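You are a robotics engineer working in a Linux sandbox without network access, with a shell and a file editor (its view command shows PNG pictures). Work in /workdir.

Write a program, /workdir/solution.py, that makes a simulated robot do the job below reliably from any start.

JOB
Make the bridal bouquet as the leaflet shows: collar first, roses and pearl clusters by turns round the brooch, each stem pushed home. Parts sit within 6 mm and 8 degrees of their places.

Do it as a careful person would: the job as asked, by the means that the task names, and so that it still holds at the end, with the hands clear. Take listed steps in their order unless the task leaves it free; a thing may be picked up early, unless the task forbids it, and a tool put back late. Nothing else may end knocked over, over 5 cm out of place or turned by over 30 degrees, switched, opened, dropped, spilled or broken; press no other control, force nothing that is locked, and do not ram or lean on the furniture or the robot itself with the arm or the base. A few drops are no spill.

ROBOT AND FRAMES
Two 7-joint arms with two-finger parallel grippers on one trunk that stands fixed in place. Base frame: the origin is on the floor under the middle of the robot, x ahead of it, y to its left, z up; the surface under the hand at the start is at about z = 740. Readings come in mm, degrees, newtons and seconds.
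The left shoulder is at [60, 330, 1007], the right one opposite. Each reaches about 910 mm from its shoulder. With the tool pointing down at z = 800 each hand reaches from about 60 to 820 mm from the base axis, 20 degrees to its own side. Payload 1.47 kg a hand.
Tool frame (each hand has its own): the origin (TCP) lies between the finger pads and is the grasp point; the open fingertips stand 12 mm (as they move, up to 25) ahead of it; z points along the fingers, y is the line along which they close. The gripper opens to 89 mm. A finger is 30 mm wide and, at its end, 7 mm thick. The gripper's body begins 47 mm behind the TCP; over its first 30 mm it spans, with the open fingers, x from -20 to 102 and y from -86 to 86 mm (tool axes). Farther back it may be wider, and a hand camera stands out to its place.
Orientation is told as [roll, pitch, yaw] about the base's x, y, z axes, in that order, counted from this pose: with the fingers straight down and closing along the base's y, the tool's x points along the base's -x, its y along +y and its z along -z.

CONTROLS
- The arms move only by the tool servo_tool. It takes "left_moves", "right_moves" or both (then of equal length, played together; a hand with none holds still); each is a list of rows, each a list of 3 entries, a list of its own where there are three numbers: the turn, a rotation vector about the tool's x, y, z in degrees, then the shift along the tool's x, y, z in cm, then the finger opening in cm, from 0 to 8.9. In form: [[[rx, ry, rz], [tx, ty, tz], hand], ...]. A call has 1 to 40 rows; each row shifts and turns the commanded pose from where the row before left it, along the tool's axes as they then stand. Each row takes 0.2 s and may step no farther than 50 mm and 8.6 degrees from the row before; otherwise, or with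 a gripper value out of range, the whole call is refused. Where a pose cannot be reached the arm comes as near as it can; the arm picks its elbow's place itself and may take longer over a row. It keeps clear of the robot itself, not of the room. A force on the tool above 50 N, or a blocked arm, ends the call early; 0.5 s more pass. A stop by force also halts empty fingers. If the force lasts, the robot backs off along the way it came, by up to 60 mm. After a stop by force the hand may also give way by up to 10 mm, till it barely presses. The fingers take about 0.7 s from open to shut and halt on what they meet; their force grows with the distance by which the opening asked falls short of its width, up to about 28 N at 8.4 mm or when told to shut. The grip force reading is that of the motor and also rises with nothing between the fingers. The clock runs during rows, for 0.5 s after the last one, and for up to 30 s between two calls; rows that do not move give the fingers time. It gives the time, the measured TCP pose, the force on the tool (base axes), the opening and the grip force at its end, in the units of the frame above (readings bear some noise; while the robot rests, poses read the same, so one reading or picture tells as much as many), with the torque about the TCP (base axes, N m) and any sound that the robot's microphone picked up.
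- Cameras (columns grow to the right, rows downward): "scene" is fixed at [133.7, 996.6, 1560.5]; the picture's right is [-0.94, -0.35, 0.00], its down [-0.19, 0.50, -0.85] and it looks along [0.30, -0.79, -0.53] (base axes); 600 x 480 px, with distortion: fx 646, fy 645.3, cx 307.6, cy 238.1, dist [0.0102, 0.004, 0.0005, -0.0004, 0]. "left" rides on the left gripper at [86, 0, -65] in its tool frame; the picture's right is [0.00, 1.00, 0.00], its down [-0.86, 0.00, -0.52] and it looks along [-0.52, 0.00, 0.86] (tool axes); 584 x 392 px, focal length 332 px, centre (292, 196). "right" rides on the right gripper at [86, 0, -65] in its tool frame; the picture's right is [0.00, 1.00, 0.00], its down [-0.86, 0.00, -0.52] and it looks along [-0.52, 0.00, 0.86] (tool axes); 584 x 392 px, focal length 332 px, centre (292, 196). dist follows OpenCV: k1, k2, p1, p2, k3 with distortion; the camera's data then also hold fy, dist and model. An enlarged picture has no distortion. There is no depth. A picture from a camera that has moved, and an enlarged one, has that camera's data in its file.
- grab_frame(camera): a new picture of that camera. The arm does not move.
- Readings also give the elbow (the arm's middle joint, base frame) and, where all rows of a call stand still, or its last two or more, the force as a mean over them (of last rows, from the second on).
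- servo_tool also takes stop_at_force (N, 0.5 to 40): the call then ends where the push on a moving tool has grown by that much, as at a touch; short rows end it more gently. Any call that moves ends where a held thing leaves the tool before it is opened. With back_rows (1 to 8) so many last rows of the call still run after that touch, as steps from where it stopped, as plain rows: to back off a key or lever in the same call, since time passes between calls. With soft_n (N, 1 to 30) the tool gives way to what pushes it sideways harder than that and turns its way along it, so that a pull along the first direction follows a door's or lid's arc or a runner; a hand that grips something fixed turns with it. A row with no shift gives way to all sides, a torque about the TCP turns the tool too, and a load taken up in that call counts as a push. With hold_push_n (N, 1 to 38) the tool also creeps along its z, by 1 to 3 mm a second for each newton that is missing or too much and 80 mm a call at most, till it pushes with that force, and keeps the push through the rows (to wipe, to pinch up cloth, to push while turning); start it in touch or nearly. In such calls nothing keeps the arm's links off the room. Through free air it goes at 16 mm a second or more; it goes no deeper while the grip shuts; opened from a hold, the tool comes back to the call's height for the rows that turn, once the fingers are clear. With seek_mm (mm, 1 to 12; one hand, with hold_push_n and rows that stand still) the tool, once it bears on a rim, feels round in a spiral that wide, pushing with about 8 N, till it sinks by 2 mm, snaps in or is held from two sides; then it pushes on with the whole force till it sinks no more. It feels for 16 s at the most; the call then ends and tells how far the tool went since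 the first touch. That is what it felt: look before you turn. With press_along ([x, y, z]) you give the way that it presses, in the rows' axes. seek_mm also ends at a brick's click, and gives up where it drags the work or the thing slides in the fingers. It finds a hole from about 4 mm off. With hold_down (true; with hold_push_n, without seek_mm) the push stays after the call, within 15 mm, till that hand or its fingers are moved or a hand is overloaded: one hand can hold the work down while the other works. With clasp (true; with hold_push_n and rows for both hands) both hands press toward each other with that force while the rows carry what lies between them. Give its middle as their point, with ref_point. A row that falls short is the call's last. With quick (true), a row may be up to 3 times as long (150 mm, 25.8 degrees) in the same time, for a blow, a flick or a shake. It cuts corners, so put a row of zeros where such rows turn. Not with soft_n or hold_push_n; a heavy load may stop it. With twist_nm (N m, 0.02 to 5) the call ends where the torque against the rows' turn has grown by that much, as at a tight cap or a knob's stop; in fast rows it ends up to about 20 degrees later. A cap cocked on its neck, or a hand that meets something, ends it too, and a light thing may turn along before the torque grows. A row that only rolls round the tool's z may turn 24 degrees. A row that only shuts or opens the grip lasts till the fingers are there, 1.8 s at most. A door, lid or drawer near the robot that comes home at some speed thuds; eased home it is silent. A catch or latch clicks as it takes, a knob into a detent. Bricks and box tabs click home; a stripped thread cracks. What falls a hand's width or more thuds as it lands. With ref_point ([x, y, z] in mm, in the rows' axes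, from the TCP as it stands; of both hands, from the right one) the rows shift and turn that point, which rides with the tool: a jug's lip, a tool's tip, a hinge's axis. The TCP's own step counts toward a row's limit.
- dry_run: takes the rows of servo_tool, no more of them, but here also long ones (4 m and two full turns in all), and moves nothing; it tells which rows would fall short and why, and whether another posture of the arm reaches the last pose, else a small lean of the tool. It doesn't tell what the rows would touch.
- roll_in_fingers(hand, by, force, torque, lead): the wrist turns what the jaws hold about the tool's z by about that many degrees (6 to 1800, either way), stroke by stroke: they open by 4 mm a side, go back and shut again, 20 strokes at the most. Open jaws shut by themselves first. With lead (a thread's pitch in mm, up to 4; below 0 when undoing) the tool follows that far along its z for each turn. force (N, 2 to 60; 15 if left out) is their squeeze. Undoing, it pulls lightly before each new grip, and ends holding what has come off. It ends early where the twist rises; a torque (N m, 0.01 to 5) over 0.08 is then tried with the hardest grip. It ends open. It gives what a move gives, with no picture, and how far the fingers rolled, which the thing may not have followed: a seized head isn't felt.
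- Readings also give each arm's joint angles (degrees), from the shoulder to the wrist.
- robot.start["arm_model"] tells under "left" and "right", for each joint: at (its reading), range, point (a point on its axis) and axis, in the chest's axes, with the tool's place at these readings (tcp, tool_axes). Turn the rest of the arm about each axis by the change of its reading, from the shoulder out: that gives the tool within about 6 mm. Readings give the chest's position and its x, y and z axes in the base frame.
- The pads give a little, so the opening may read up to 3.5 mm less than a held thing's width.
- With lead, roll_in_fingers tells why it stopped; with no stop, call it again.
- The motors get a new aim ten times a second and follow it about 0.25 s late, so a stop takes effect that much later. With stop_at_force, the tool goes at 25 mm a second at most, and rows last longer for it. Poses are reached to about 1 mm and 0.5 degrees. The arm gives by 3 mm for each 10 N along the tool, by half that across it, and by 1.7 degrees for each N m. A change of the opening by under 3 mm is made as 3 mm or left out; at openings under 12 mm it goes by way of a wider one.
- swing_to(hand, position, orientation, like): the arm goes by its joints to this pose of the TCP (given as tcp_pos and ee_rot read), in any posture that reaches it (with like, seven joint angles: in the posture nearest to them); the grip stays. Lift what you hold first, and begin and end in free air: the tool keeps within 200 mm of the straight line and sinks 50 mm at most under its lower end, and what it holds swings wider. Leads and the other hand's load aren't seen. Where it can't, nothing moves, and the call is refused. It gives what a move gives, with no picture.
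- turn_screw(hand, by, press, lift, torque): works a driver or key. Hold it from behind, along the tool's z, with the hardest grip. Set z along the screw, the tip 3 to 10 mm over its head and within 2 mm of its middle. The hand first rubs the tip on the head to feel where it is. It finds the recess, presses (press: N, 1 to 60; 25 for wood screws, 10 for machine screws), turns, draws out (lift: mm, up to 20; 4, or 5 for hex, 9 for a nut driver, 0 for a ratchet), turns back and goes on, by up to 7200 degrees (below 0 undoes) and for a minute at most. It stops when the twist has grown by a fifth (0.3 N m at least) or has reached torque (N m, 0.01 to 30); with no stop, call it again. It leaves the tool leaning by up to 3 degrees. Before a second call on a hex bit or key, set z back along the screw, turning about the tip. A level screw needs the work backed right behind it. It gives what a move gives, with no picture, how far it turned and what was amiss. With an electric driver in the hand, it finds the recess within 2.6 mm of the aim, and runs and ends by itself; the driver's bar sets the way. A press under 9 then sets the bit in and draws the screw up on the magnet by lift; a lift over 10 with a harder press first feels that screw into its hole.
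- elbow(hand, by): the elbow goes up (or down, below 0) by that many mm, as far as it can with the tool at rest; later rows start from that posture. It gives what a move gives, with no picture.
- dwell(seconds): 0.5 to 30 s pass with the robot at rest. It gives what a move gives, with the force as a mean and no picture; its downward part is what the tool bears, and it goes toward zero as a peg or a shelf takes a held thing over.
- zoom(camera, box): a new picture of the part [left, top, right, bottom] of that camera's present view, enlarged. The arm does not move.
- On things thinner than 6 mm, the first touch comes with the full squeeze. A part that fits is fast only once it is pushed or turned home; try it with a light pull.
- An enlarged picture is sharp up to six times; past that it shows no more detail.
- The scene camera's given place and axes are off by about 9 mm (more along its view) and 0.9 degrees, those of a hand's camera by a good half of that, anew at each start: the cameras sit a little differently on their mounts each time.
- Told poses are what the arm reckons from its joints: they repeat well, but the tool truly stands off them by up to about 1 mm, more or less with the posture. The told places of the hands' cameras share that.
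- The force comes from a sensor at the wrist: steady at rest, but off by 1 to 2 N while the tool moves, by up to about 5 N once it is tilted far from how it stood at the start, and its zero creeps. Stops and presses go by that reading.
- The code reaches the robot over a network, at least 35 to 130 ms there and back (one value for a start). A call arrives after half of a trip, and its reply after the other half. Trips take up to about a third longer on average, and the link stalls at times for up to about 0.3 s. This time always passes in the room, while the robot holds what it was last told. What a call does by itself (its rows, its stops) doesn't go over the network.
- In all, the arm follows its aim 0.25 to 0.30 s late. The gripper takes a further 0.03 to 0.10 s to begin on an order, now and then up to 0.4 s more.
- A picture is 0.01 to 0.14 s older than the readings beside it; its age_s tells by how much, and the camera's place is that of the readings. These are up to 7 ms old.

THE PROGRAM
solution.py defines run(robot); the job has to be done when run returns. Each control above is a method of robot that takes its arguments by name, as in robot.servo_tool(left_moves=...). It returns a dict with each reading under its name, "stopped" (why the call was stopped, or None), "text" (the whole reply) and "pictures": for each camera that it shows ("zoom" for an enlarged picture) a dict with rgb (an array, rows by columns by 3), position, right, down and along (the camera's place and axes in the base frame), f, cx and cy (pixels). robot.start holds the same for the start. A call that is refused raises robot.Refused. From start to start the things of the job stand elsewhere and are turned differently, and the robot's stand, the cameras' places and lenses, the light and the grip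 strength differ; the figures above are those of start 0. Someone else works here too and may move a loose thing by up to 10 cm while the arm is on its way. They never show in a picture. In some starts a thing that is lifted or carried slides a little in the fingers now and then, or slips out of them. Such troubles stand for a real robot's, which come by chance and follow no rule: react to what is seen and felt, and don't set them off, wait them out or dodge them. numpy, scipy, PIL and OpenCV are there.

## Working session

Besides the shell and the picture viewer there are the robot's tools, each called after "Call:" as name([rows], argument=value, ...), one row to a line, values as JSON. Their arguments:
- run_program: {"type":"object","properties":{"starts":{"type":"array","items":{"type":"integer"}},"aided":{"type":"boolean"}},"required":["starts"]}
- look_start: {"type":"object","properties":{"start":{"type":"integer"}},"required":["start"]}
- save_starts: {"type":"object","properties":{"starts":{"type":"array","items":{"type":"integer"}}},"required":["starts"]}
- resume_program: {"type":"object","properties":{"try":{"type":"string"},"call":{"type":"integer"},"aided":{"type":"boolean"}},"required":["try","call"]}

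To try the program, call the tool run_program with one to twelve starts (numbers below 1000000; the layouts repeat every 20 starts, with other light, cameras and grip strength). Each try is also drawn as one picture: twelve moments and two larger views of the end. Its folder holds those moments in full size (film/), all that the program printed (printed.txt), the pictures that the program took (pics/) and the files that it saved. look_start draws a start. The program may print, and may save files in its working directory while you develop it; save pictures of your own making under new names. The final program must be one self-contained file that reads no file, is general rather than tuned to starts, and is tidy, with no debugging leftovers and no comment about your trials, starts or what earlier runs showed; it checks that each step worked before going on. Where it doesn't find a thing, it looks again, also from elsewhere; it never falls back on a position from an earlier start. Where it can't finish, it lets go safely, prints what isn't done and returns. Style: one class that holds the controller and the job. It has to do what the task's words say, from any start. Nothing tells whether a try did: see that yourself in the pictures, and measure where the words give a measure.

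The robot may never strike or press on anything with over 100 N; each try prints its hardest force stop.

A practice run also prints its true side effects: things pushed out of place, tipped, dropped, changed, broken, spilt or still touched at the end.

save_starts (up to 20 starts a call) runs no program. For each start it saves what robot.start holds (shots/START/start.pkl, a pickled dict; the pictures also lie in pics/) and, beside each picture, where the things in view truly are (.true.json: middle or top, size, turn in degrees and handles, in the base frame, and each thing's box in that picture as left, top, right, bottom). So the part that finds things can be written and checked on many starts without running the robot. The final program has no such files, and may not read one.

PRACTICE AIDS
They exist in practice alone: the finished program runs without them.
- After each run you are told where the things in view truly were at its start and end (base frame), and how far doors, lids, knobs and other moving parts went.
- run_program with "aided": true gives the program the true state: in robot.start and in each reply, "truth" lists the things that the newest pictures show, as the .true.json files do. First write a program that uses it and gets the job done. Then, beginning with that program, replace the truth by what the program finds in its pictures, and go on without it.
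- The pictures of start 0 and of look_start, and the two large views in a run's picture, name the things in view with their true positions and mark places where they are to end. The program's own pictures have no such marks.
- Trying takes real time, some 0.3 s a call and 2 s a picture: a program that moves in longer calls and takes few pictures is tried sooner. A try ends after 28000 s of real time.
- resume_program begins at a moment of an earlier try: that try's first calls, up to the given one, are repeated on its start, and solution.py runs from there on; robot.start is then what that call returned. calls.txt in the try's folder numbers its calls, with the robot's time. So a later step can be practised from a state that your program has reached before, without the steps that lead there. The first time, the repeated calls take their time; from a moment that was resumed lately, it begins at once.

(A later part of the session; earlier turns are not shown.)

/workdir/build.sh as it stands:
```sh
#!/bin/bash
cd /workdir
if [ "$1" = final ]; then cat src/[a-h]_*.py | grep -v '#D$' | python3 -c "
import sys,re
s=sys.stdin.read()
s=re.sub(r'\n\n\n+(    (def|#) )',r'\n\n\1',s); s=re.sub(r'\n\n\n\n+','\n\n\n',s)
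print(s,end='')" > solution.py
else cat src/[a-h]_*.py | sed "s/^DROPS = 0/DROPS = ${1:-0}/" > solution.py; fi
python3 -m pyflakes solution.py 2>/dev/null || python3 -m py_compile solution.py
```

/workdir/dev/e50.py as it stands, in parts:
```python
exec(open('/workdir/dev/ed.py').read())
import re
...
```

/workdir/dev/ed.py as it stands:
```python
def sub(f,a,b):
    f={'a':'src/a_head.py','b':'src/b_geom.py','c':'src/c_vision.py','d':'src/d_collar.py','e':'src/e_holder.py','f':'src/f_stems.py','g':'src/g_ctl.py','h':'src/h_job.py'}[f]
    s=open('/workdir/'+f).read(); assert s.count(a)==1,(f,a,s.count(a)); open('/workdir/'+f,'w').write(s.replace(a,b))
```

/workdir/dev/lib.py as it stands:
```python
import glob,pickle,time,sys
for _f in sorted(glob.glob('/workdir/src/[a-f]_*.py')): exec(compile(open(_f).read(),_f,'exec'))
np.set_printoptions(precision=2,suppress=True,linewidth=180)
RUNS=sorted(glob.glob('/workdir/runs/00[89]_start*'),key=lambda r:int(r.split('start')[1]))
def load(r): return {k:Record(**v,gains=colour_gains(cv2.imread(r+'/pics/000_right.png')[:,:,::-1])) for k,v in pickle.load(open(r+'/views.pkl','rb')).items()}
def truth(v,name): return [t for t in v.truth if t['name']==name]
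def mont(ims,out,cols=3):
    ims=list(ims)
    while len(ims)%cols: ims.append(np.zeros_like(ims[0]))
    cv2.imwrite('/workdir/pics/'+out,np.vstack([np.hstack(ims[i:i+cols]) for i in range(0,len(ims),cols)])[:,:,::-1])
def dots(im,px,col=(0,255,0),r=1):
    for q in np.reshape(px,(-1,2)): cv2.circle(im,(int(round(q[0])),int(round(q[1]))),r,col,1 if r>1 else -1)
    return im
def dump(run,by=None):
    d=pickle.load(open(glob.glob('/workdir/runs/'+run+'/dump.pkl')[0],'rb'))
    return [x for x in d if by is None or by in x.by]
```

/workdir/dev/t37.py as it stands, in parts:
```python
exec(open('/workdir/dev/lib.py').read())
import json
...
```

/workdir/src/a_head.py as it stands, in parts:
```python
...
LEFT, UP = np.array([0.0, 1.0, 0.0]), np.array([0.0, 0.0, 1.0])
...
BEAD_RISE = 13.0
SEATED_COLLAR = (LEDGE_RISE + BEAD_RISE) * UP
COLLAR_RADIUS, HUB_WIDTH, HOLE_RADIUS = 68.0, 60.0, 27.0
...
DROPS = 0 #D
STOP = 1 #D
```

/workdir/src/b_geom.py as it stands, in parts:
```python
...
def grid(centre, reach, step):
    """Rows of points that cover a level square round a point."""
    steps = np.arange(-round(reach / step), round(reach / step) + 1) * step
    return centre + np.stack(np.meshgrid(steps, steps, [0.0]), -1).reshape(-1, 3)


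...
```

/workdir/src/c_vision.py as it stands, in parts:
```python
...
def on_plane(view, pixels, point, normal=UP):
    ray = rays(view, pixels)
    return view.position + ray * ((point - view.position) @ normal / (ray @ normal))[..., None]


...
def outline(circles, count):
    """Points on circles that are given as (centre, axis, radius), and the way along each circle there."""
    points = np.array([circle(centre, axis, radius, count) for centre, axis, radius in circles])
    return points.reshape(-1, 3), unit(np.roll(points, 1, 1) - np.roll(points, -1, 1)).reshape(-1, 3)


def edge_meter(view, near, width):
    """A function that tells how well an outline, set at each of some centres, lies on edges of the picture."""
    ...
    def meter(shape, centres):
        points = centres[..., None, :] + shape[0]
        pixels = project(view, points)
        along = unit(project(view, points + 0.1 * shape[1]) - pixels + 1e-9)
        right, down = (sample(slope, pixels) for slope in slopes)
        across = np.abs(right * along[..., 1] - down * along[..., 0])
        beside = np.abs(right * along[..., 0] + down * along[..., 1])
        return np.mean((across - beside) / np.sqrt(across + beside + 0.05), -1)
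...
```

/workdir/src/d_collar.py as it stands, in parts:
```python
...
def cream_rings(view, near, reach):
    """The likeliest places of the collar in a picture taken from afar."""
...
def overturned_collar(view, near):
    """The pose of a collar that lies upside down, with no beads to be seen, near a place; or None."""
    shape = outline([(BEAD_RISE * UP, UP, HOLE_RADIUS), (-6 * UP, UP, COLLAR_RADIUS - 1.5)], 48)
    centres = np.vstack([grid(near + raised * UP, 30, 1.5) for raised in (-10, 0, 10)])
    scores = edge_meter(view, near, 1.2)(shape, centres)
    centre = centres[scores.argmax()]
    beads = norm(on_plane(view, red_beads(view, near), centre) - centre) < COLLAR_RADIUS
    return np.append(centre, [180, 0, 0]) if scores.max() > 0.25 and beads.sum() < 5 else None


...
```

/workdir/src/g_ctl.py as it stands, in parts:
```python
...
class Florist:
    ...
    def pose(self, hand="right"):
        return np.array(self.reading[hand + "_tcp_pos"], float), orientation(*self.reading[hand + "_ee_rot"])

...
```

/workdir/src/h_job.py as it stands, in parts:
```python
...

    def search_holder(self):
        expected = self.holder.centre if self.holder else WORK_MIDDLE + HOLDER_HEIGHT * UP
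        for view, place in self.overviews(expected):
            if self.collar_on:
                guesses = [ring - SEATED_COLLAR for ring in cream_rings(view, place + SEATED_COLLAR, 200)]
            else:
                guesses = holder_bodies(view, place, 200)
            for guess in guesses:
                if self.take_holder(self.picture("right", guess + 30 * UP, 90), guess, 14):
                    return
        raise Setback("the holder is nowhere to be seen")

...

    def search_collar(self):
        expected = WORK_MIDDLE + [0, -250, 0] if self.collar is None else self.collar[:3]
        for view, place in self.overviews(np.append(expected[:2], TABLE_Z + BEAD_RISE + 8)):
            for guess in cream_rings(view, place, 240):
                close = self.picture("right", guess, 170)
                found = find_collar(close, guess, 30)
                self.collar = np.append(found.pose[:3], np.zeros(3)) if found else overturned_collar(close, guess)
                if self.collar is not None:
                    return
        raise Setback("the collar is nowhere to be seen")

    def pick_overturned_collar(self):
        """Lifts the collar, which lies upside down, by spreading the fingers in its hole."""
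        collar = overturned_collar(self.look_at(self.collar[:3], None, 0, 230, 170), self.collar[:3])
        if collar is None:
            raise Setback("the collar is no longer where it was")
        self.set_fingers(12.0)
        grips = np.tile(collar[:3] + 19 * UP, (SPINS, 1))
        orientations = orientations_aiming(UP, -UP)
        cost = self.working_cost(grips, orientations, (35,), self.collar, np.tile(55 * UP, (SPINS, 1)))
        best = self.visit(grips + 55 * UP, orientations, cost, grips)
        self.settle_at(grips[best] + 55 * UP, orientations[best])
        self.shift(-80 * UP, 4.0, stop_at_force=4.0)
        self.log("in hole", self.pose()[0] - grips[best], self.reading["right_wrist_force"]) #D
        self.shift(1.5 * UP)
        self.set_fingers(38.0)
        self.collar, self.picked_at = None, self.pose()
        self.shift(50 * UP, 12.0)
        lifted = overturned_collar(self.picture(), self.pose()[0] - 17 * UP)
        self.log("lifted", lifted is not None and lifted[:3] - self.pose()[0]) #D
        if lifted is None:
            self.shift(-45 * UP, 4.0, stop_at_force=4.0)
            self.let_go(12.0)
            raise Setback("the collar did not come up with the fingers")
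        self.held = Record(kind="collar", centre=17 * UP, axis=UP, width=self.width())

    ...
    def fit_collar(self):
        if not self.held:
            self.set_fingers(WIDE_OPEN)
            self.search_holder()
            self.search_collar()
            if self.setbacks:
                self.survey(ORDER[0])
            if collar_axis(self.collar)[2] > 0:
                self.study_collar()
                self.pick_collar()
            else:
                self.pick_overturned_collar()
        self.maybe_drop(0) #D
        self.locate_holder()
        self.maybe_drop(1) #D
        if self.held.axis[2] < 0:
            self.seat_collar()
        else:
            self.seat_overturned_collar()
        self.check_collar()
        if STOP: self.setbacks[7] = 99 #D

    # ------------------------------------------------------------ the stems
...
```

```bash
cd /workdir && cat > dev/t38.py <<'EOF'
exec(open('/workdir/dev/lib.py').read())
def sc(view,near):
    centres = np.vstack([grid(near + raised * UP, 30, 1.5) for raised in (-10, 0, 10)])
    m=edge_meter(view, near, 1.2)
    a=m(outline([(BEAD_RISE * UP, UP, HOLE_RADIUS)],48),centres); b=m(outline([(-6 * UP, UP, COLLAR_RADIUS - 1.5)],48),centres)
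    i=(a+b).argmax(); return centres[i],round(float(a[i]),2),round(float(b[i]),2), round(float(np.minimum(a,b).max()),2)
for x in dump('028_start1'):
    if 'pick_overturned_collar' in x.by: print('pick',sc(x.view,np.array([524,-471,761.]) if x.field else x.pose[0]-17*UP))
    elif 'search_collar' in x.by and x.field and x.time<200:
        g=on_plane(x.view,np.array([292,196.]),np.array([0,0,761.])); print('search',x.time,sc(x.view,g))
    elif 'search_holder' in x.by and x.time<100: print('holder',x.field,sc(x.view,np.array([514,-160,841.])))
EOF
python3 dev/t38.py
```

```text
holder None (array([ 518.5, -161.5,  841. ]), 0.43, -0.01, 0.1)
holder 90 (array([ 514. , -158.5,  841. ]), 0.58, -0.0, 0.14)
search 60.7 (array([ 404.57, -230.91,  771.  ]), 0.2, 0.02, 0.07)
pick (array([ 494., -501.,  751.]), 0.0, 0.0, 0.0)
pick (array([ 381.1, -160.6,  809.4]), 0.51, 0.24, 0.24)
search 164.1 (array([704.05, -62.39, 751.  ]), 0.29, -0.0, 0.1)
search 164.1 (array([ 533.34, -164.8 ,  751.  ]), 0.29, 0.18, 0.2)
search 164.1 (array([ 581.57, -279.97,  761.  ]), 0.18, 0.0, 0.07)
search 168.1 (array([ 301.22, -306.77,  771.  ]), 0.08, 0.1, 0.08)
search 168.1 (array([ 370.73, -512.73,  761.  ]), 0.12, 0.02, 0.03)
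search 168.1 (array([ 303.67, -386.56,  771.  ]), 0.09, 0.08, 0.08)
search 172.1 (array([527.19,   1.9 , 771.  ]), 0.19, 0.06, 0.08)
search 172.1 (array([707.81, -34.14, 761.  ]), 0.23, -0.02, 0.04)
search 172.1 (array([378.55, -60.7 , 751.  ]), 0.25, -0.01, 0.1)
search 175.4 (array([726.2 , -70.29, 751.  ]), 0.16, 0.11, 0.12)
search 175.4 (array([ 474.46, -178.83,  751.  ]), 0.2, 0.24, 0.2)
search 175.4 (array([ 475.22, -179.15,  751.  ]), 0.18, 0.18, 0.18)
search 178.4 (array([ 581.72, -163.45,  751.  ]), 0.32, 0.21, 0.23)
search 178.4 (array([451.87,  15.09, 771.  ]), 0.26, 0.04, 0.09)
search 178.4 (array([374.67,  21.47, 751.  ]), 0.37, 0.01, 0.1)
search 182.6 (array([ 505.01, -172.38,  751.  ]), 0.16, 0.06, 0.1)
search 182.6 (array([ 510.92, -144.6 ,  751.  ]), 0.11, 0.2, 0.12)
search 182.6 (array([ 632.04, -362.74,  751.  ]), 0.14, 0.02, 0.02)
search 188.8 (array([525.56,   0.57, 771.  ]), 0.24, 0.03, 0.13)
search 188.8 (array([ 728.23, -113.91,  751.  ]), 0.14, 0.18, 0.14)
search 188.8 (array([481.49,   4.  , 751.  ]), 0.04, 0.21, 0.11)
search 193.0 (array([ 234.65, -437.11,  771.  ]), 0.21, 0.04, 0.09)
search 193.0 (array([ 232.74, -411.29,  771.  ]), 0.1, 0.07, 0.07)
search 193.0 (array([ 478.87, -509.22,  771.  ]), 0.01, 0.08, 0.02)
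search 198.1 (array([457.41,  18.95, 751.  ]), 0.26, 0.04, 0.11)
search 198.1 (array([358.84,  17.37, 751.  ]), 0.25, -0.01, 0.07)
search 198.1 (array([462.25, 128.64, 751.  ]), 0.32, 0.04, 0.09)
```

```bash
cd /workdir && cat > dev/e51.py <<'EOF'
exec(open('/workdir/dev/ed.py').read())
sub('d','''    shape = outline([(BEAD_RISE * UP, UP, HOLE_RADIUS), (-6 * UP, UP, COLLAR_RADIUS - 1.5)], 48)
    centres = np.vstack([grid(near + raised * UP, 30, 1.5) for raised in (-10, 0, 10)])
    scores = edge_meter(view, near, 1.2)(shape, centres)
''','''    centres, meter = np.vstack([grid(near + raised * UP, 30, 1.5) for raised in (-10, 0, 10)]), edge_meter(view, near, 1.2)
    hole, rim = (np.maximum(meter(outline([(rise * UP, UP, radius)], 48), centres), 0)
                 for rise, radius in ((BEAD_RISE, HOLE_RADIUS), (-6, COLLAR_RADIUS - 1.5)))
    scores = np.sqrt(hole * rim)
''')
sub('h','for guess in cream_rings(view, place, 240):','for guess in cream_rings(view, place, 240) + [self.holder.centre + SEATED_COLLAR]:')
sub('h','''        if STOP: self.setbacks[7] = 99 #D
''','')
sub('a','''STOP = 1 #D
''','')
EOF
python3 dev/e51.py && ./build.sh && cat > dev/t38.py <<'EOF'
exec(open('/workdir/dev/lib.py').read())
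def sc(view,near):
    centres = np.vstack([grid(near + raised * UP, 30, 1.5) for raised in (-10, 0, 10)])
    m=edge_meter(view, near, 1.2)
    a=m(outline([(BEAD_RISE * UP, UP, HOLE_RADIUS)],48),centres); b=m(outline([(-6 * UP, UP, COLLAR_RADIUS - 1.5)],48),centres)
    s=np.sqrt(np.maximum(a,0)*np.maximum(b,0)); i=s.argmax(); return centres[i],round(float(a[i]),2),round(float(b[i]),2), round(float(s[i]),2)
for x in dump('028_start1'):
    if 'pick_overturned_collar' in x.by: print('pick',sc(x.view,np.array([384,-165,761.]) if x.field else x.pose[0]-17*UP))
    elif 'search_collar' in x.by and x.field and x.time<100: print('search',x.time,sc(x.view,np.array([384,-165,761.])))
    elif 'search_holder' in x.by and x.time<100: print('holder',x.field,sc(x.view,np.array([514,-160,841.])),sc(x.view,np.array([514,-160,761.])))
EOF
python3 dev/t38.py
```

```text
holder None (array([ 530.5, -131.5,  831. ]), 0.16, 0.08, 0.11) (array([ 518.5, -172. ,  761. ]), 0.25, 0.16, 0.2)
holder 90 (array([ 530.5, -170.5,  831. ]), 0.17, 0.14, 0.16) (array([ 517. , -173.5,  751. ]), 0.32, 0.19, 0.25)
search 60.7 (array([ 385.5, -172.5,  761. ]), 0.39, 0.33, 0.36)
pick (array([ 384., -165.,  761.]), 0.81, 0.54, 0.66)
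pick (array([ 381.1, -160.6,  809.4]), 0.51, 0.24, 0.35)
```

Call:
resume_program(try="019_start1", call=37, aided=true)

```text
start 1: the program ran to its end; ended at 569 s after 391 calls; force stops 0; side effects: none; picture: runs/029_start1/film.png
truly, at the start (base frame, mm): bouquet holder middle [514.0, -160.0, 799.0], turned -37.0 degrees; pearl collar middle [524.0, -471.0, 758.0], turned 26.0 degrees; satin rose middle [444.0, 129.0, 788.0], turned -90.0 degrees; pearl cluster middle [369.0, 65.0, 791.0], turned -90.0 degrees; satin rose middle [444.0, -1.0, 788.0], turned -90.0 degrees; pearl cluster middle [444.0, 66.0, 791.0], turned -90.0 degrees; satin rose middle [370.0, -1.0, 788.0], turned -90.0 degrees; pearl cluster middle [369.0, 130.0, 791.0], turned -90.0 degrees; diamond brooch middle [522.0, 64.0, 797.0], turned -90.0 degrees; stem stand middle [445.0, 65.0, 753.0], turned -90.0 degrees; collar stand middle [512.0, -373.0, 745.0], turned -65.0 degrees; bouquet leaflet middle [799.0, 56.0, 873.0], turned -103.0 degrees
truly, at the end (base frame, mm): bouquet holder middle [514.0, -160.0, 799.0], turned -37.0 degrees; pearl collar middle [514.0, -160.0, 839.0], turned 53.0 degrees; satin rose middle [546.0, -147.0, 867.0], turned -53.0 degrees; pearl cluster middle [518.0, -124.0, 870.0], turned -40.0 degrees; satin rose middle [509.0, -195.0, 868.0], turned -72.0 degrees; pearl cluster middle [543.0, -182.0, 870.0], turned 121.0 degrees; satin rose middle [486.0, -138.0, 867.0], turned -179.0 degrees; pearl cluster middle [480.0, -175.0, 870.0], turned -153.0 degrees; diamond brooch middle [516.0, -162.0, 889.0], turned -75.0 degrees; collar stand middle [512.0, -373.0, 745.0], turned -65.0 degrees; stem stand middle [445.0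, 65.0, 753.0], turned -90.0 degrees
Setback with the collar: the collar does not sit on the holder.
The bouquet is made.
```

```bash
cd /workdir && sed -i 's/if scores.max() > 0.25 and beads/if scores.max() > 0.28 and beads/' src/d_collar.py && ./build.sh && cat dev/last.py
```

```text
import cv2,glob,numpy as np,sys
r=sorted(glob.glob('/workdir/runs/*'))[-1]; n=int(sys.argv[1]); sc=float(sys.argv[2]) if len(sys.argv)>2 else .6
fs=sorted(glob.glob(r+'/pics/*.png'))[-n:]
ims=[cv2.resize(cv2.imread(f),(int(584*sc),int(392*sc))) for f in fs]
while len(ims)%3: ims.append(ims[0]*0)
cv2.imwrite('/workdir/pics/t.png',np.vstack([np.hstack(ims[i:i+3]) for i in range(0,len(ims),3)]))
```

Call:
run_program(starts=[227,300,312,314,315,316], aided=true)

```text
start 227: the program ran to its end; ended at 561 s after 410 calls; force stops 0; side effects: none; picture: runs/030_start227/film.png
truly, at the start (base frame, mm): bouquet holder middle [490.0, -205.0, 799.0], turned 88.0 degrees; pearl collar middle [460.0, -385.0, 761.0], turned 174.0 degrees; satin rose middle [494.0, 130.0, 788.0], turned -90.0 degrees; pearl cluster middle [421.0, 64.0, 791.0], turned -90.0 degrees; satin rose middle [494.0, 0.0, 788.0], turned -90.0 degrees; pearl cluster middle [494.0, 66.0, 791.0], turned -90.0 degrees; satin rose middle [444.0, -35.0, 767.0], turned -3.0 degrees; pearl cluster middle [419.0, 131.0, 791.0], turned -90.0 degrees; diamond brooch middle [572.0, 64.0, 797.0], turned -90.0 degrees; stem stand middle [495.0, 65.0, 753.0], turned -90.0 degrees; collar stand middle [471.0, -413.0, 745.0], turned -106.0 degrees
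truly, at the end (base frame, mm): bouquet holder middle [490.0, -205.0, 799.0], turned 88.0 degrees; pearl collar middle [491.0, -204.0, 839.0], turned -140.0 degrees; satin rose middle [460.0, -221.0, 867.0], turned 155.0 degrees; pearl cluster middle [489.0, -242.0, 870.0], turned 161.0 degrees; satin rose middle [521.0, -223.0, 867.0], turned 79.0 degrees; pearl cluster middle [459.0, -185.0, 870.0], turned -173.0 degrees; satin rose middle [492.0, -170.0, 867.0], turned 157.0 degrees; pearl cluster middle [523.0, -187.0, 870.0], turned 91.0 degrees; diamond brooch middle [492.0, -204.0, 890.0], turned -108.0 degrees; stem stand middle [495.0, 65.0, 753.0], turned -90.0 degrees; bouquet leaflet middle [827.0, 135.0, 873.0], turned -102.0 degrees
Setback with the rose: the views of the held rose do not agree.
The bouquet is made.

start 300: the program ran to its end; ended at 551 s after 396 calls; force stops 0; side effects: none; picture: runs/030_start300/film.png
truly, at the start (base frame, mm): bouquet holder middle [565.0, -83.0, 799.0], turned -168.0 degrees; pearl collar middle [513.0, -366.0, 761.0], turned 55.0 degrees; satin rose middle [494.0, 230.0, 788.0], turned -90.0 degrees; pearl cluster middle [419.0, 165.0, 791.0], turned -90.0 degrees; satin rose middle [533.0, 64.0, 766.0], turned -42.0 degrees; pearl cluster middle [494.0, 166.0, 791.0], turned -90.0 degrees; satin rose middle [419.0, 99.0, 788.0], turned -90.0 degrees; pearl cluster middle [419.0, 231.0, 791.0], turned -90.0 degrees; diamond brooch middle [572.0, 164.0, 797.0], turned -90.0 degrees; stem stand middle [495.0, 165.0, 753.0], turned -90.0 degrees; collar stand middle [568.0, -367.0, 745.0], turned -110.0 degrees; bouquet leaflet middle [778.0, 141.0, 873.0], turned -98.0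 degrees
truly, at the end (base frame, mm): bouquet holder middle [565.0, -82.0, 799.0], turned -168.0 degrees; pearl collar middle [566.0, -83.0, 839.0], turned 100.0 degrees; satin rose middle [531.0, -90.0, 867.0], turned 152.0 degrees; pearl cluster middle [540.0, -55.0, 870.0], turned -171.0 degrees; satin rose middle [576.0, -49.0, 867.0], turned 174.0 degrees; pearl cluster middle [554.0, -118.0, 870.0], turned -67.0 degrees; satin rose middle [589.0, -108.0, 867.0], turned 91.0 degrees; pearl cluster middle [601.0, -75.0, 870.0], turned -78.0 degrees; diamond brooch middle [567.0, -82.0, 890.0], turned -90.0 degrees; stem stand middle [495.0, 165.0, 753.0], turned -90.0 degrees; collar stand middle [568.0, -367.0, 745.0], turned -110.0 degrees
The bouquet is made.

start 312: the program ran to its end; ended at 437 s after 339 calls; force stops 0; side effects: none; picture: runs/030_start312/film.png
truly, at the start (base frame, mm): bouquet holder middle [460.0, -78.0, 799.0], turned 60.0 degrees; pearl collar middle [421.0, -306.0, 761.0], turned -161.0 degrees; satin rose middle [394.0, 180.0, 788.0], turned -90.0 degrees; pearl cluster middle [319.0, 116.0, 791.0], turned -90.0 degrees; satin rose middle [394.0, 50.0, 788.0], turned -90.0 degrees; pearl cluster middle [394.0, 115.0, 791.0], turned -90.0 degrees; satin rose middle [302.0, 7.0, 751.0], turned -65.0 degrees; pearl cluster middle [319.0, 181.0, 791.0], turned -90.0 degrees; diamond brooch middle [472.0, 114.0, 797.0], turned -90.0 degrees; collar stand middle [450.0, -381.0, 745.0], turned -114.0 degrees; stem stand middle [395.0, 115.0, 753.0], turned -90.0 degrees
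truly, at the end (base frame, mm): bouquet holder middle [460.0, -77.0, 799.0], turned 60.0 degrees; pearl collar middle [461.0, -77.0, 839.0], turned -130.0 degrees; satin rose middle [478.0, -47.0, 867.0], turned -21.0 degrees; pearl cluster middle [442.0, -109.0, 870.0], turned 134.0 degrees; satin rose middle [477.0, -108.0, 867.0], turned -108.0 degrees; pearl cluster middle [442.0, -46.0, 870.0], turned -84.0 degrees; satin rose middle [425.0, -77.0, 868.0], turned -59.0 degrees; pearl cluster middle [497.0, -78.0, 870.0], turned 70.0 degrees; diamond brooch middle [459.0, -75.0, 889.0], turned 150.0 degrees; collar stand middle [450.0, -381.0, 745.0], turned -114.0 degrees; bouquet leaflet middle [709.0, 106.0, 873.0], turned -104.0 degrees
The bouquet is made.

start 314: the program ran to its end; ended at 514 s after 386 calls; force stops 0; side effects: none; picture: runs/030_start314/film.png
truly, at the start (base frame, mm): bouquet holder middle [531.0, -232.0, 799.0], turned 28.0 degrees; pearl collar middle [407.0, -495.0, 761.0], turned -176.0 degrees; satin rose middle [444.0, 80.0, 788.0], turned -90.0 degrees; pearl cluster middle [369.0, 16.0, 791.0], turned -90.0 degrees; satin rose middle [477.0, -88.0, 765.0], turned 63.0 degrees; pearl cluster middle [444.0, 15.0, 791.0], turned -90.0 degrees; satin rose middle [369.0, -51.0, 788.0], turned -90.0 degrees; pearl cluster middle [369.0, 81.0, 791.0], turned -90.0 degrees; diamond brooch middle [522.0, 14.0, 797.0], turned -90.0 degrees; stem stand middle [445.0, 15.0, 753.0], turned -90.0 degrees; collar stand middle [445.0, -438.0, 745.0], turned -119.0 degrees; bouquet leaflet middle [785.0, 54.0, 873.0], turned -110.0 degrees
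truly, at the end (base frame, mm): bouquet holder middle [531.0, -231.0, 799.0], turned 28.0 degrees; pearl collar middle [532.0, -231.0, 839.0], turned -145.0 degrees; satin rose middle [501.0, -248.0, 867.0], turned -147.0 degrees; pearl cluster middle [500.0, -211.0, 870.0], turned -140.0 degrees; satin rose middle [533.0, -196.0, 867.0], turned 160.0 degrees; pearl cluster middle [530.0, -268.0, 870.0], turned 140.0 degrees; satin rose middle [561.0, -250.0, 867.0], turned 92.0 degrees; pearl cluster middle [564.0, -215.0, 870.0], turned 65.0 degrees; diamond brooch middle [533.0, -233.0, 889.0], turned -105.0 degrees; stem stand middle [443.0, 14.0, 753.0], turned -90.0 degrees; bouquet leaflet middle [785.0, 54.0, 873.0], turned -110.0 degrees
The bouquet is made.

start 315: the program ran to its end; ended at 503 s after 396 calls; force stops 0; side effects: none; picture: runs/030_start315/film.png
truly, at the start (base frame, mm): bouquet holder middle [476.0, -131.0, 799.0], turned -56.0 degrees; pearl collar middle [361.0, -371.0, 761.0], turned -180.0 degrees; satin rose middle [394.0, 230.0, 788.0], turned -90.0 degrees; pearl cluster middle [319.0, 164.0, 791.0], turned -90.0 degrees; satin rose middle [420.0, 42.0, 751.0], turned -54.0 degrees; pearl cluster middle [394.0, 165.0, 791.0], turned -90.0 degrees; satin rose middle [319.0, 99.0, 788.0], turned -90.0 degrees; pearl cluster middle [319.0, 231.0, 791.0], turned -90.0 degrees; diamond brooch middle [472.0, 164.0, 797.0], turned -90.0 degrees; stem stand middle [395.0, 165.0, 753.0], turned -90.0 degrees; collar stand middle [362.0, -327.0, 745.0], turned -90.0 degrees; bouquet leaflet middle [727.0, 115.0, 873.0], turned -77.0 degrees
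truly, at the end (base frame, mm): bouquet holder middle [476.0, -131.0, 799.0], turned -56.0 degrees; pearl collar middle [475.0, -131.0, 839.0], turned -150.0 degrees; satin rose middle [441.0, -134.0, 868.0], turned 159.0 degrees; pearl cluster middle [455.0, -101.0, 870.0], turned 176.0 degrees; satin rose middle [492.0, -100.0, 867.0], turned -122.0 degrees; pearl cluster middle [460.0, -165.0, 870.0], turned 34.0 degrees; satin rose middle [495.0, -161.0, 867.0], turned 76.0 degrees; pearl cluster middle [512.0, -129.0, 870.0], turned -119.0 degrees; diamond brooch middle [478.0, -131.0, 889.0], turned -105.0 degrees; bouquet leaflet middle [727.0, 115.0, 873.0], turned -77.0 degrees; collar stand middle [362.0, -327.0, 745.0], turned -90.0 degrees; stem stand middle [395.0, 164.0, 753.0], turned -90.0 degrees
The bouquet is made.

start 316: the program ran to its end; ended at 462 s after 358 calls; force stops 0; side effects: none; picture: runs/030_start316/film.png
truly, at the start (base frame, mm): bouquet holder middle [570.0, -154.0, 799.0], turned 88.0 degrees; pearl collar middle [590.0, -512.0, 758.0], turned -5.0 degrees; satin rose middle [543.0, 138.0, 788.0], turned -88.0 degrees; pearl cluster middle [470.0, 71.0, 791.0], turned -88.0 degrees; satin rose middle [547.0, 9.0, 788.0], turned -88.0 degrees; pearl cluster middle [545.0, 74.0, 791.0], turned -88.0 degrees; satin rose middle [457.0, -88.0, 751.0], turned -99.0 degrees; pearl cluster middle [468.0, 137.0, 791.0], turned -88.0 degrees; diamond brooch middle [623.0, 76.0, 797.0], turned -88.0 degrees; stem stand middle [546.0, 74.0, 753.0], turned -88.0 degrees; collar stand middle [574.0, -419.0, 745.0], turned -78.0 degrees
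truly, at the end (base frame, mm): bouquet holder middle [570.0, -154.0, 799.0], turned 88.0 degrees; pearl collar middle [570.0, -154.0, 839.0], turned 39.0 degrees; satin rose middle [601.0, -137.0, 867.0], turned -73.0 degrees; pearl cluster middle [570.0, -117.0, 870.0], turned -43.0 degrees; satin rose middle [540.0, -136.0, 867.0], turned -28.0 degrees; pearl cluster middle [602.0, -173.0, 870.0], turned -26.0 degrees; satin rose middle [569.0, -189.0, 867.0], turned 137.0 degrees; pearl cluster middle [537.0, -172.0, 870.0], turned -104.0 degrees; diamond brooch middle [569.0, -155.0, 890.0], turned -76.0 degrees; collar stand middle [574.0, -419.0, 745.0], turned -78.0 degrees; stem stand middle [546.0, 74.0, 753.0], turned -88.0 degrees
The bouquet is made.
```

```bash
cd /workdir && grep -n -B6 -A8 SETBACK runs/030_start227/log.txt | cut -c1-200; ls start0/pics; ls runs/030_start227 runs/030_start227/film
```

```text
38-179 went in [0.02, 0.72, 0.23] [0.1, 0.1, 0.4]
39-181 gripped rose 36.8 [0.1, 0.2, 0.4]
40-192 held stem 0 1 1 [68.08, 0.16, 37.8] [-1.22, 0.13, 14.83] [3.93, 0.05, 0.36] 0.49 4.84
41-200 held stem 180 2 2 [68.17, 0.07, 38.41] [-1.09, -0.02, 15.35] [4.13, 0.3, -0.0] 0.52 1.61
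42-204 held stem 180 3 3 [68.41, 0.05, 38.19] [-0.87, -0.11, 15.18] [3.99, 1.41, 0.38] 1.11 0.78
43-208 held stem 180 4 4 [68.74, -0.03, 39.66] [-0.32, -0.19, 16.0] [3.75, -0.91, -0.89] 3.86 0.66
44:208 SETBACK rose the views of the held rose do not agree
45-218 held stem 0 1 1 [69.97, 0.1, 40.78] [1.56, 0.11, 15.31] [4.35, 0.07, 0.22] 0.54 4.83
46-225 held stem 180 2 2 [70.22, 0.01, 40.8] [1.82, -0.07, 15.3] [4.04, 0.18, 0.07] 0.51 1.7
47-229 held stem 180 3 3 [70.43, -0.0, 40.57] [2.03, -0.09, 15.07] [3.82, 2.02, 0.53] 1.19 0.79
48-234 held stem 180 4 4 [70.53, 0.0, 40.83] [2.14, -0.12, 15.3] [3.79, 2.12, 0.3] 1.12 0.65
49-240 socket 1 0.02 [-9.7, -33.8, 82.8] [33.6, -10.3, -15.2, 139.7, 44.1, 33.2, 84.1]
50-240 mouths [0.0, 0.0, 0.0] 0.0
51-240 beads 6
52-240 collar not in place
000_left.json
000_left.png
000_right.json
000_right.png
000_scene.json
000_scene.png
runs/030_start227:
calls.txt
dump.pkl
film
film.png
log.txt
pics
printed.txt
solution.py

runs/030_start227/film:
00_0s.png
01_26s.png
02_53s.png
03_83s.png
04_111s.png
05_144s.png
06_191s.png
07_240s.png
08_305s.png
09_381s.png
10_473s.png
11_561s.png
```

View /workdir/runs/030_start227/film.png

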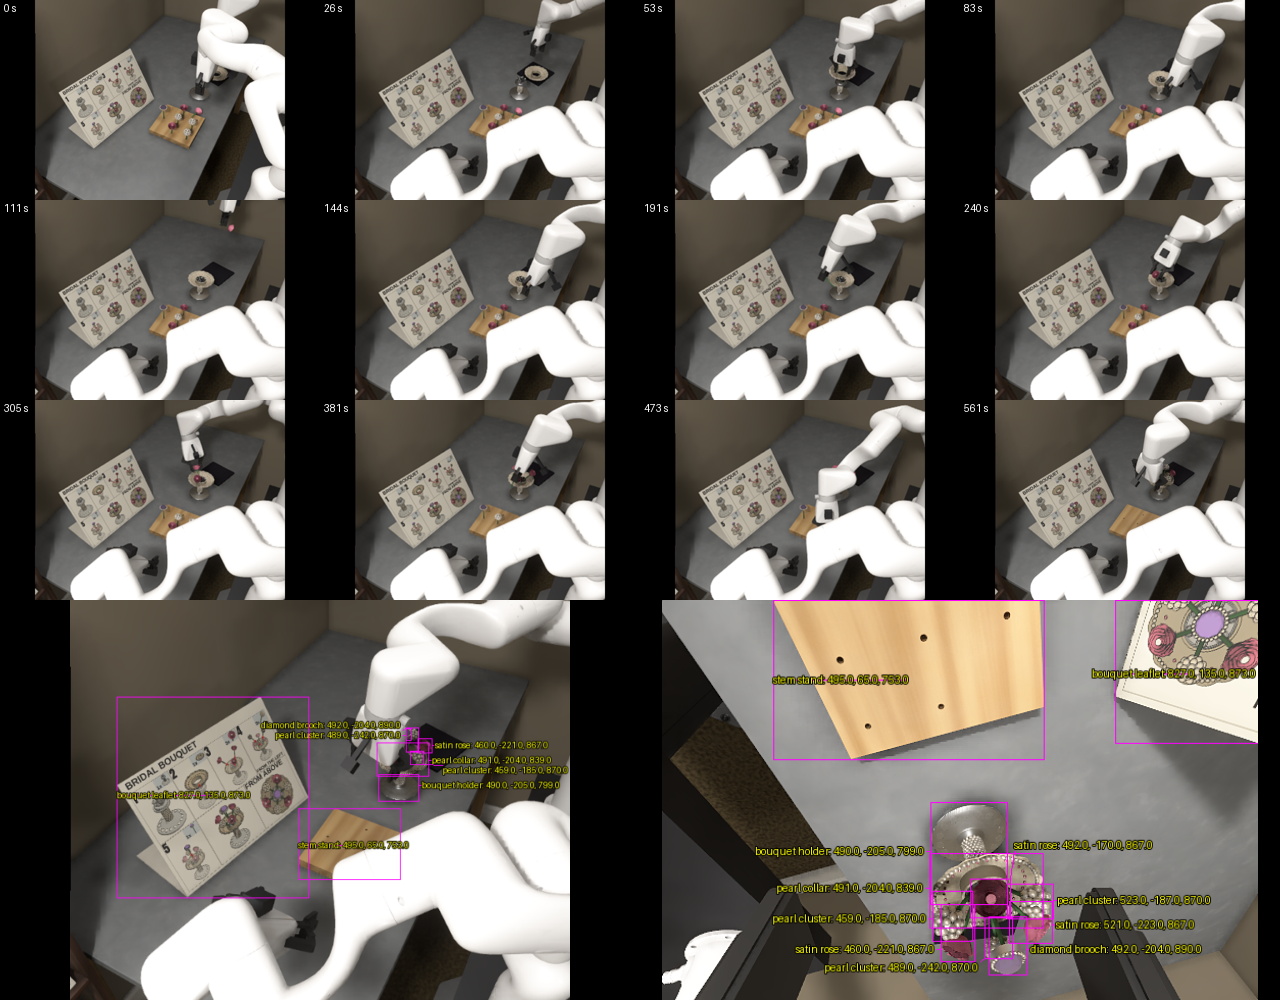

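```bash
cd /workdir && for r in runs/0[123]*; do if [ -f $r/printed.txt ] && grep -q "Setback\|Not done" $r/printed.txt; then echo "$r: $(grep -h 'Setback\|Not done\|TEST' $r/printed.txt | sed 's/Setback with the //' | uniq -c | sed 's/  */ /g' | tr '\n' '|' | cut -c1-230)"; fi; done | grep -v "^runs/01[0-4]\|^runs/020\|^runs/02[3-9]"; ls -d runs/01[5-9]* runs/02[12]* runs/030* | wc -l
```

```text
runs/015_start0:  8 rose: no rose lies so that it can be gripped.| 1 Not done: rose, pearl cluster, pearl cluster, pearl cluster, brooch.|
runs/015_start14:  8 rose: no rose lies so that it can be gripped.| 1 Not done: rose, pearl cluster, pearl cluster, pearl cluster, brooch.|
runs/015_start15:  1 rose: the rose slid in the fingers.| 8 rose: no rose lies so that it can be gripped.| 1 Not done: rose, pearl cluster, pearl cluster, pearl cluster, brooch.|
runs/015_start16:  1 rose: the views of the held rose do not agree.|
runs/015_start7:  8 rose: no rose lies so that it can be gripped.| 1 Not done: rose, pearl cluster, pearl cluster, pearl cluster, brooch.|
runs/016_start0:  1 rose: a pose was out of reach.|
runs/016_start15:  1 rose: the rose was not where the fingers went for it.|
runs/017_start1:  4 pearl cluster: the pearl cluster slid in the fingers.|
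runs/017_start2:  1 brooch: the brooch was not where the fingers went for it.|
runs/017_start20:  1 collar: stopped in row 5 (right hand): the held thing left the tool; the commanded pose is now the measured one.| 3 rose: the rose slid in the fingers.| 1 brooch: the brooch was not where the fingers went for it.| 1 brooch: sto
runs/017_start3:  8 pearl cluster: no way leads to the pose that is needed.| 1 Not done: pearl cluster, brooch.|
runs/017_start5:  8 rose: no way leads to the pose that is needed.| 1 Not done: rose, pearl cluster, pearl cluster, pearl cluster, brooch.|
runs/017_start6:  1 rose: the rose is no longer where it was.| 7 rose: no way leads to the pose that is needed.| 1 Not done: rose, pearl cluster, pearl cluster, pearl cluster, brooch.|
runs/017_start8:  6 brooch: the brooch was not where the fingers went for it.| 1 brooch: stopped in row 12 (right hand): the held thing left the tool; the commanded pose is now the measured one.| 1 brooch: no brooch is to be seen.| 1 Not done: bro
runs/017_start9:  8 collar: no way leads to the pose that is needed.| 1 Not done: collar, rose, rose, rose, pearl cluster, pearl cluster, pearl cluster, brooch.|
runs/018_start3:  2 pearl cluster: the pearl cluster slid in the fingers.|
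runs/018_start5:  1 rose: the rose slid in the fingers.|
runs/018_start6:  2 rose: the rose is no longer where it was.| 4 pearl cluster: the pearl cluster slid in the fingers.|
runs/018_start8:  1 rose: the rose did not go home in its socket.| 7 pearl cluster: the pearl cluster slid in the fingers.| 1 pearl cluster: stopped in row 8 (right hand): the held thing left the tool; the commanded pose is now the measured one.| 
runs/019_start1:  1 collar: it slipped out of the fingers.| 7 collar: the collar is nowhere to be seen.| 1 Not done: collar, rose, rose, rose, pearl cluster, pearl cluster, pearl cluster, brooch.|
runs/022_start101:  2 pearl cluster: the pearl cluster did not go home in its socket.|
runs/022_start227:  8 rose: the views of the held rose do not agree.| 1 Not done: rose, rose, rose, pearl cluster, pearl cluster, pearl cluster, brooch.|
runs/022_start248:  1 collar: it slipped out of the fingers.| 1 rose: the rose slid in the fingers.|
runs/030_start227:  1 rose: the views of the held rose do not agree.|
48
```

```bash
cd /workdir && ./build.sh final && wc solution.py && awk 'length>120{print FILENAME": "FNR": "length}' solution.py | wc -l && awk 'length>125{print FNR": "length}' solution.py | tr '\n' ' '; which pyflakes flake8 black ruff pycodestyle; python3 -m pyflakes --version
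```

```text
 1560  9401 80460 solution.py
24
198: 128 578: 127 583: 128 697: 137 747: 126 888: 126 890: 133 891: 133 935: 133 1001: 129 1044: 130 1080: 130 1319: 130 1404: 126 1508: 131 which: no pyflakes in (/usr/local/sbin:/usr/local/bin:/usr/sbin:/usr/bin:/sbin:/bin)
which: no flake8 in (/usr/local/sbin:/usr/local/bin:/usr/sbin:/usr/bin:/sbin:/bin)
which: no black in (/usr/local/sbin:/usr/local/bin:/usr/sbin:/usr/bin:/sbin:/bin)
which: no ruff in (/usr/local/sbin:/usr/local/bin:/usr/sbin:/usr/bin:/sbin:/bin)
which: no pycodestyle in (/usr/local/sbin:/usr/local/bin:/usr/sbin:/usr/bin:/sbin:/bin)
python3.13: No module named pyflakes
```

```bash
cd /workdir && ./build.sh && grep -n "slip\|SETBACK" runs/022_start248/log.txt runs/022_start101/log.txt | cut -c1-200; grep -B8 -m1 SETBACK runs/022_start248/log.txt | cut -c1-200;  grep -B12 -m2 SETBACK runs/022_start101/log.txt | cut -c1-200
```

```text
runs/022_start248/log.txt:8:57 SETBACK collar it slipped out of the fingers
runs/022_start248/log.txt:58:248 SETBACK rose the rose slid in the fingers
runs/022_start101/log.txt:102:384 SETBACK pearl cluster the pearl cluster did not go home in its socket
runs/022_start101/log.txt:111:421 SETBACK pearl cluster the pearl cluster did not go home in its socket
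9 holder [532.95, -214.71, 823.3] 16.09 0.45 [-1.05, -1.71, 0.0]
34 calibration [-0.87, -2.1, 2.7, -0.02, -0.23, 0.34] [537.49, -474.01, 762.13, 19.37, -6.52, -5.94] 0.27
43 collar before grip [-0.08, -0.28, 0.29, -0.15, 0.2, 0.08] 17 0 [-0.2, 21.4, -28.9, 116.9, 38.8, 54.6, 52.9]
47 went in [0.4, 0.11, -0.42] [-0.6, -1.5, 2.7]
49 gripped collar 58.7 [-0.4, -1.0, 2.7]
54 holder [529.33, -215.31, 823.3] 15.75 0.54 [-3.62, -0.6, 0.0]
57 TEXT stopped in row 4 (right hand): the held thing left the tool; the commanded pose is now the measured one [] [529.7, -216.0, 907.1] [23.9, 6.3, -10.4, 119.9, 1.1, 53.7, 42.9]
57 SETBACK collar it slipped out of the fingers
336 pick options pearl cluster [369.5, 129.5, 818.0] 34.0 2806 0.78
349 grip [0.0, 0.0, 5.0] [0.4, -0.21, 0.89] 0.78 [13.1, -23.1, -29.9]
349 before grip 0.76 [0.0, 0.0, 0.0]
354 went in [0.55, 0.3, -0.09] [-0.3, 0.0, -0.1]
355 gripped pearl cluster 35.3 [-0.3, -0.1, 0.3]
362 held stem 0 1 1 [27.11, -15.53, 70.65] [0.79, -0.02, 5.45] [1.77, 0.29, -1.9] 0.13 0.58
376 socket 3 0.37 [-25.6, -24.5, 116.0] [-6.1, -21.8, 13.6, 149.9, 53.0, 45.1, 40.2]
376 mouths [0.93, 0.26, 1.03] 0.9
376 beads 10
380 slide check 1 [4.39, 1.23, 0.14]
382 stem touch True 19.46 [0.0, -0.1, 0.3]
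382 stem pressed 19.46 [-10.54, -4.05, 15.86] [0.0, -0.1, 0.3]
384 SETBACK pearl cluster the pearl cluster did not go home in its socket
399 held stem 0 1 1 [28.26, -9.39, 70.21] [0.84, 0.06, 4.31] [1.17, 0.25, -1.47] 0.21 3.48
408 held stem 180 2 2 [27.81, -9.61, 71.15] [0.7, 0.03, 5.15] [1.73, 0.42, -2.27] 0.33 0.51
413 socket 3 0.53 [-31.0, -25.2, 116.4] [12.4, -23.8, -3.1, 154.5, 54.5, 36.2, 38.4]
413 mouths [0.55, 0.12, 0.63] 0.83
413 beads 13
417 slide check 1 [5.37, 1.54, 0.27]
420 stem touch True 19.41 [0.1, 0.0, 0.9]
420 stem pressed 19.41 [-9.83, -4.15, 16.24] [0.1, 0.0, 0.9]
421 SETBACK pearl cluster the pearl cluster did not go home in its socket
```

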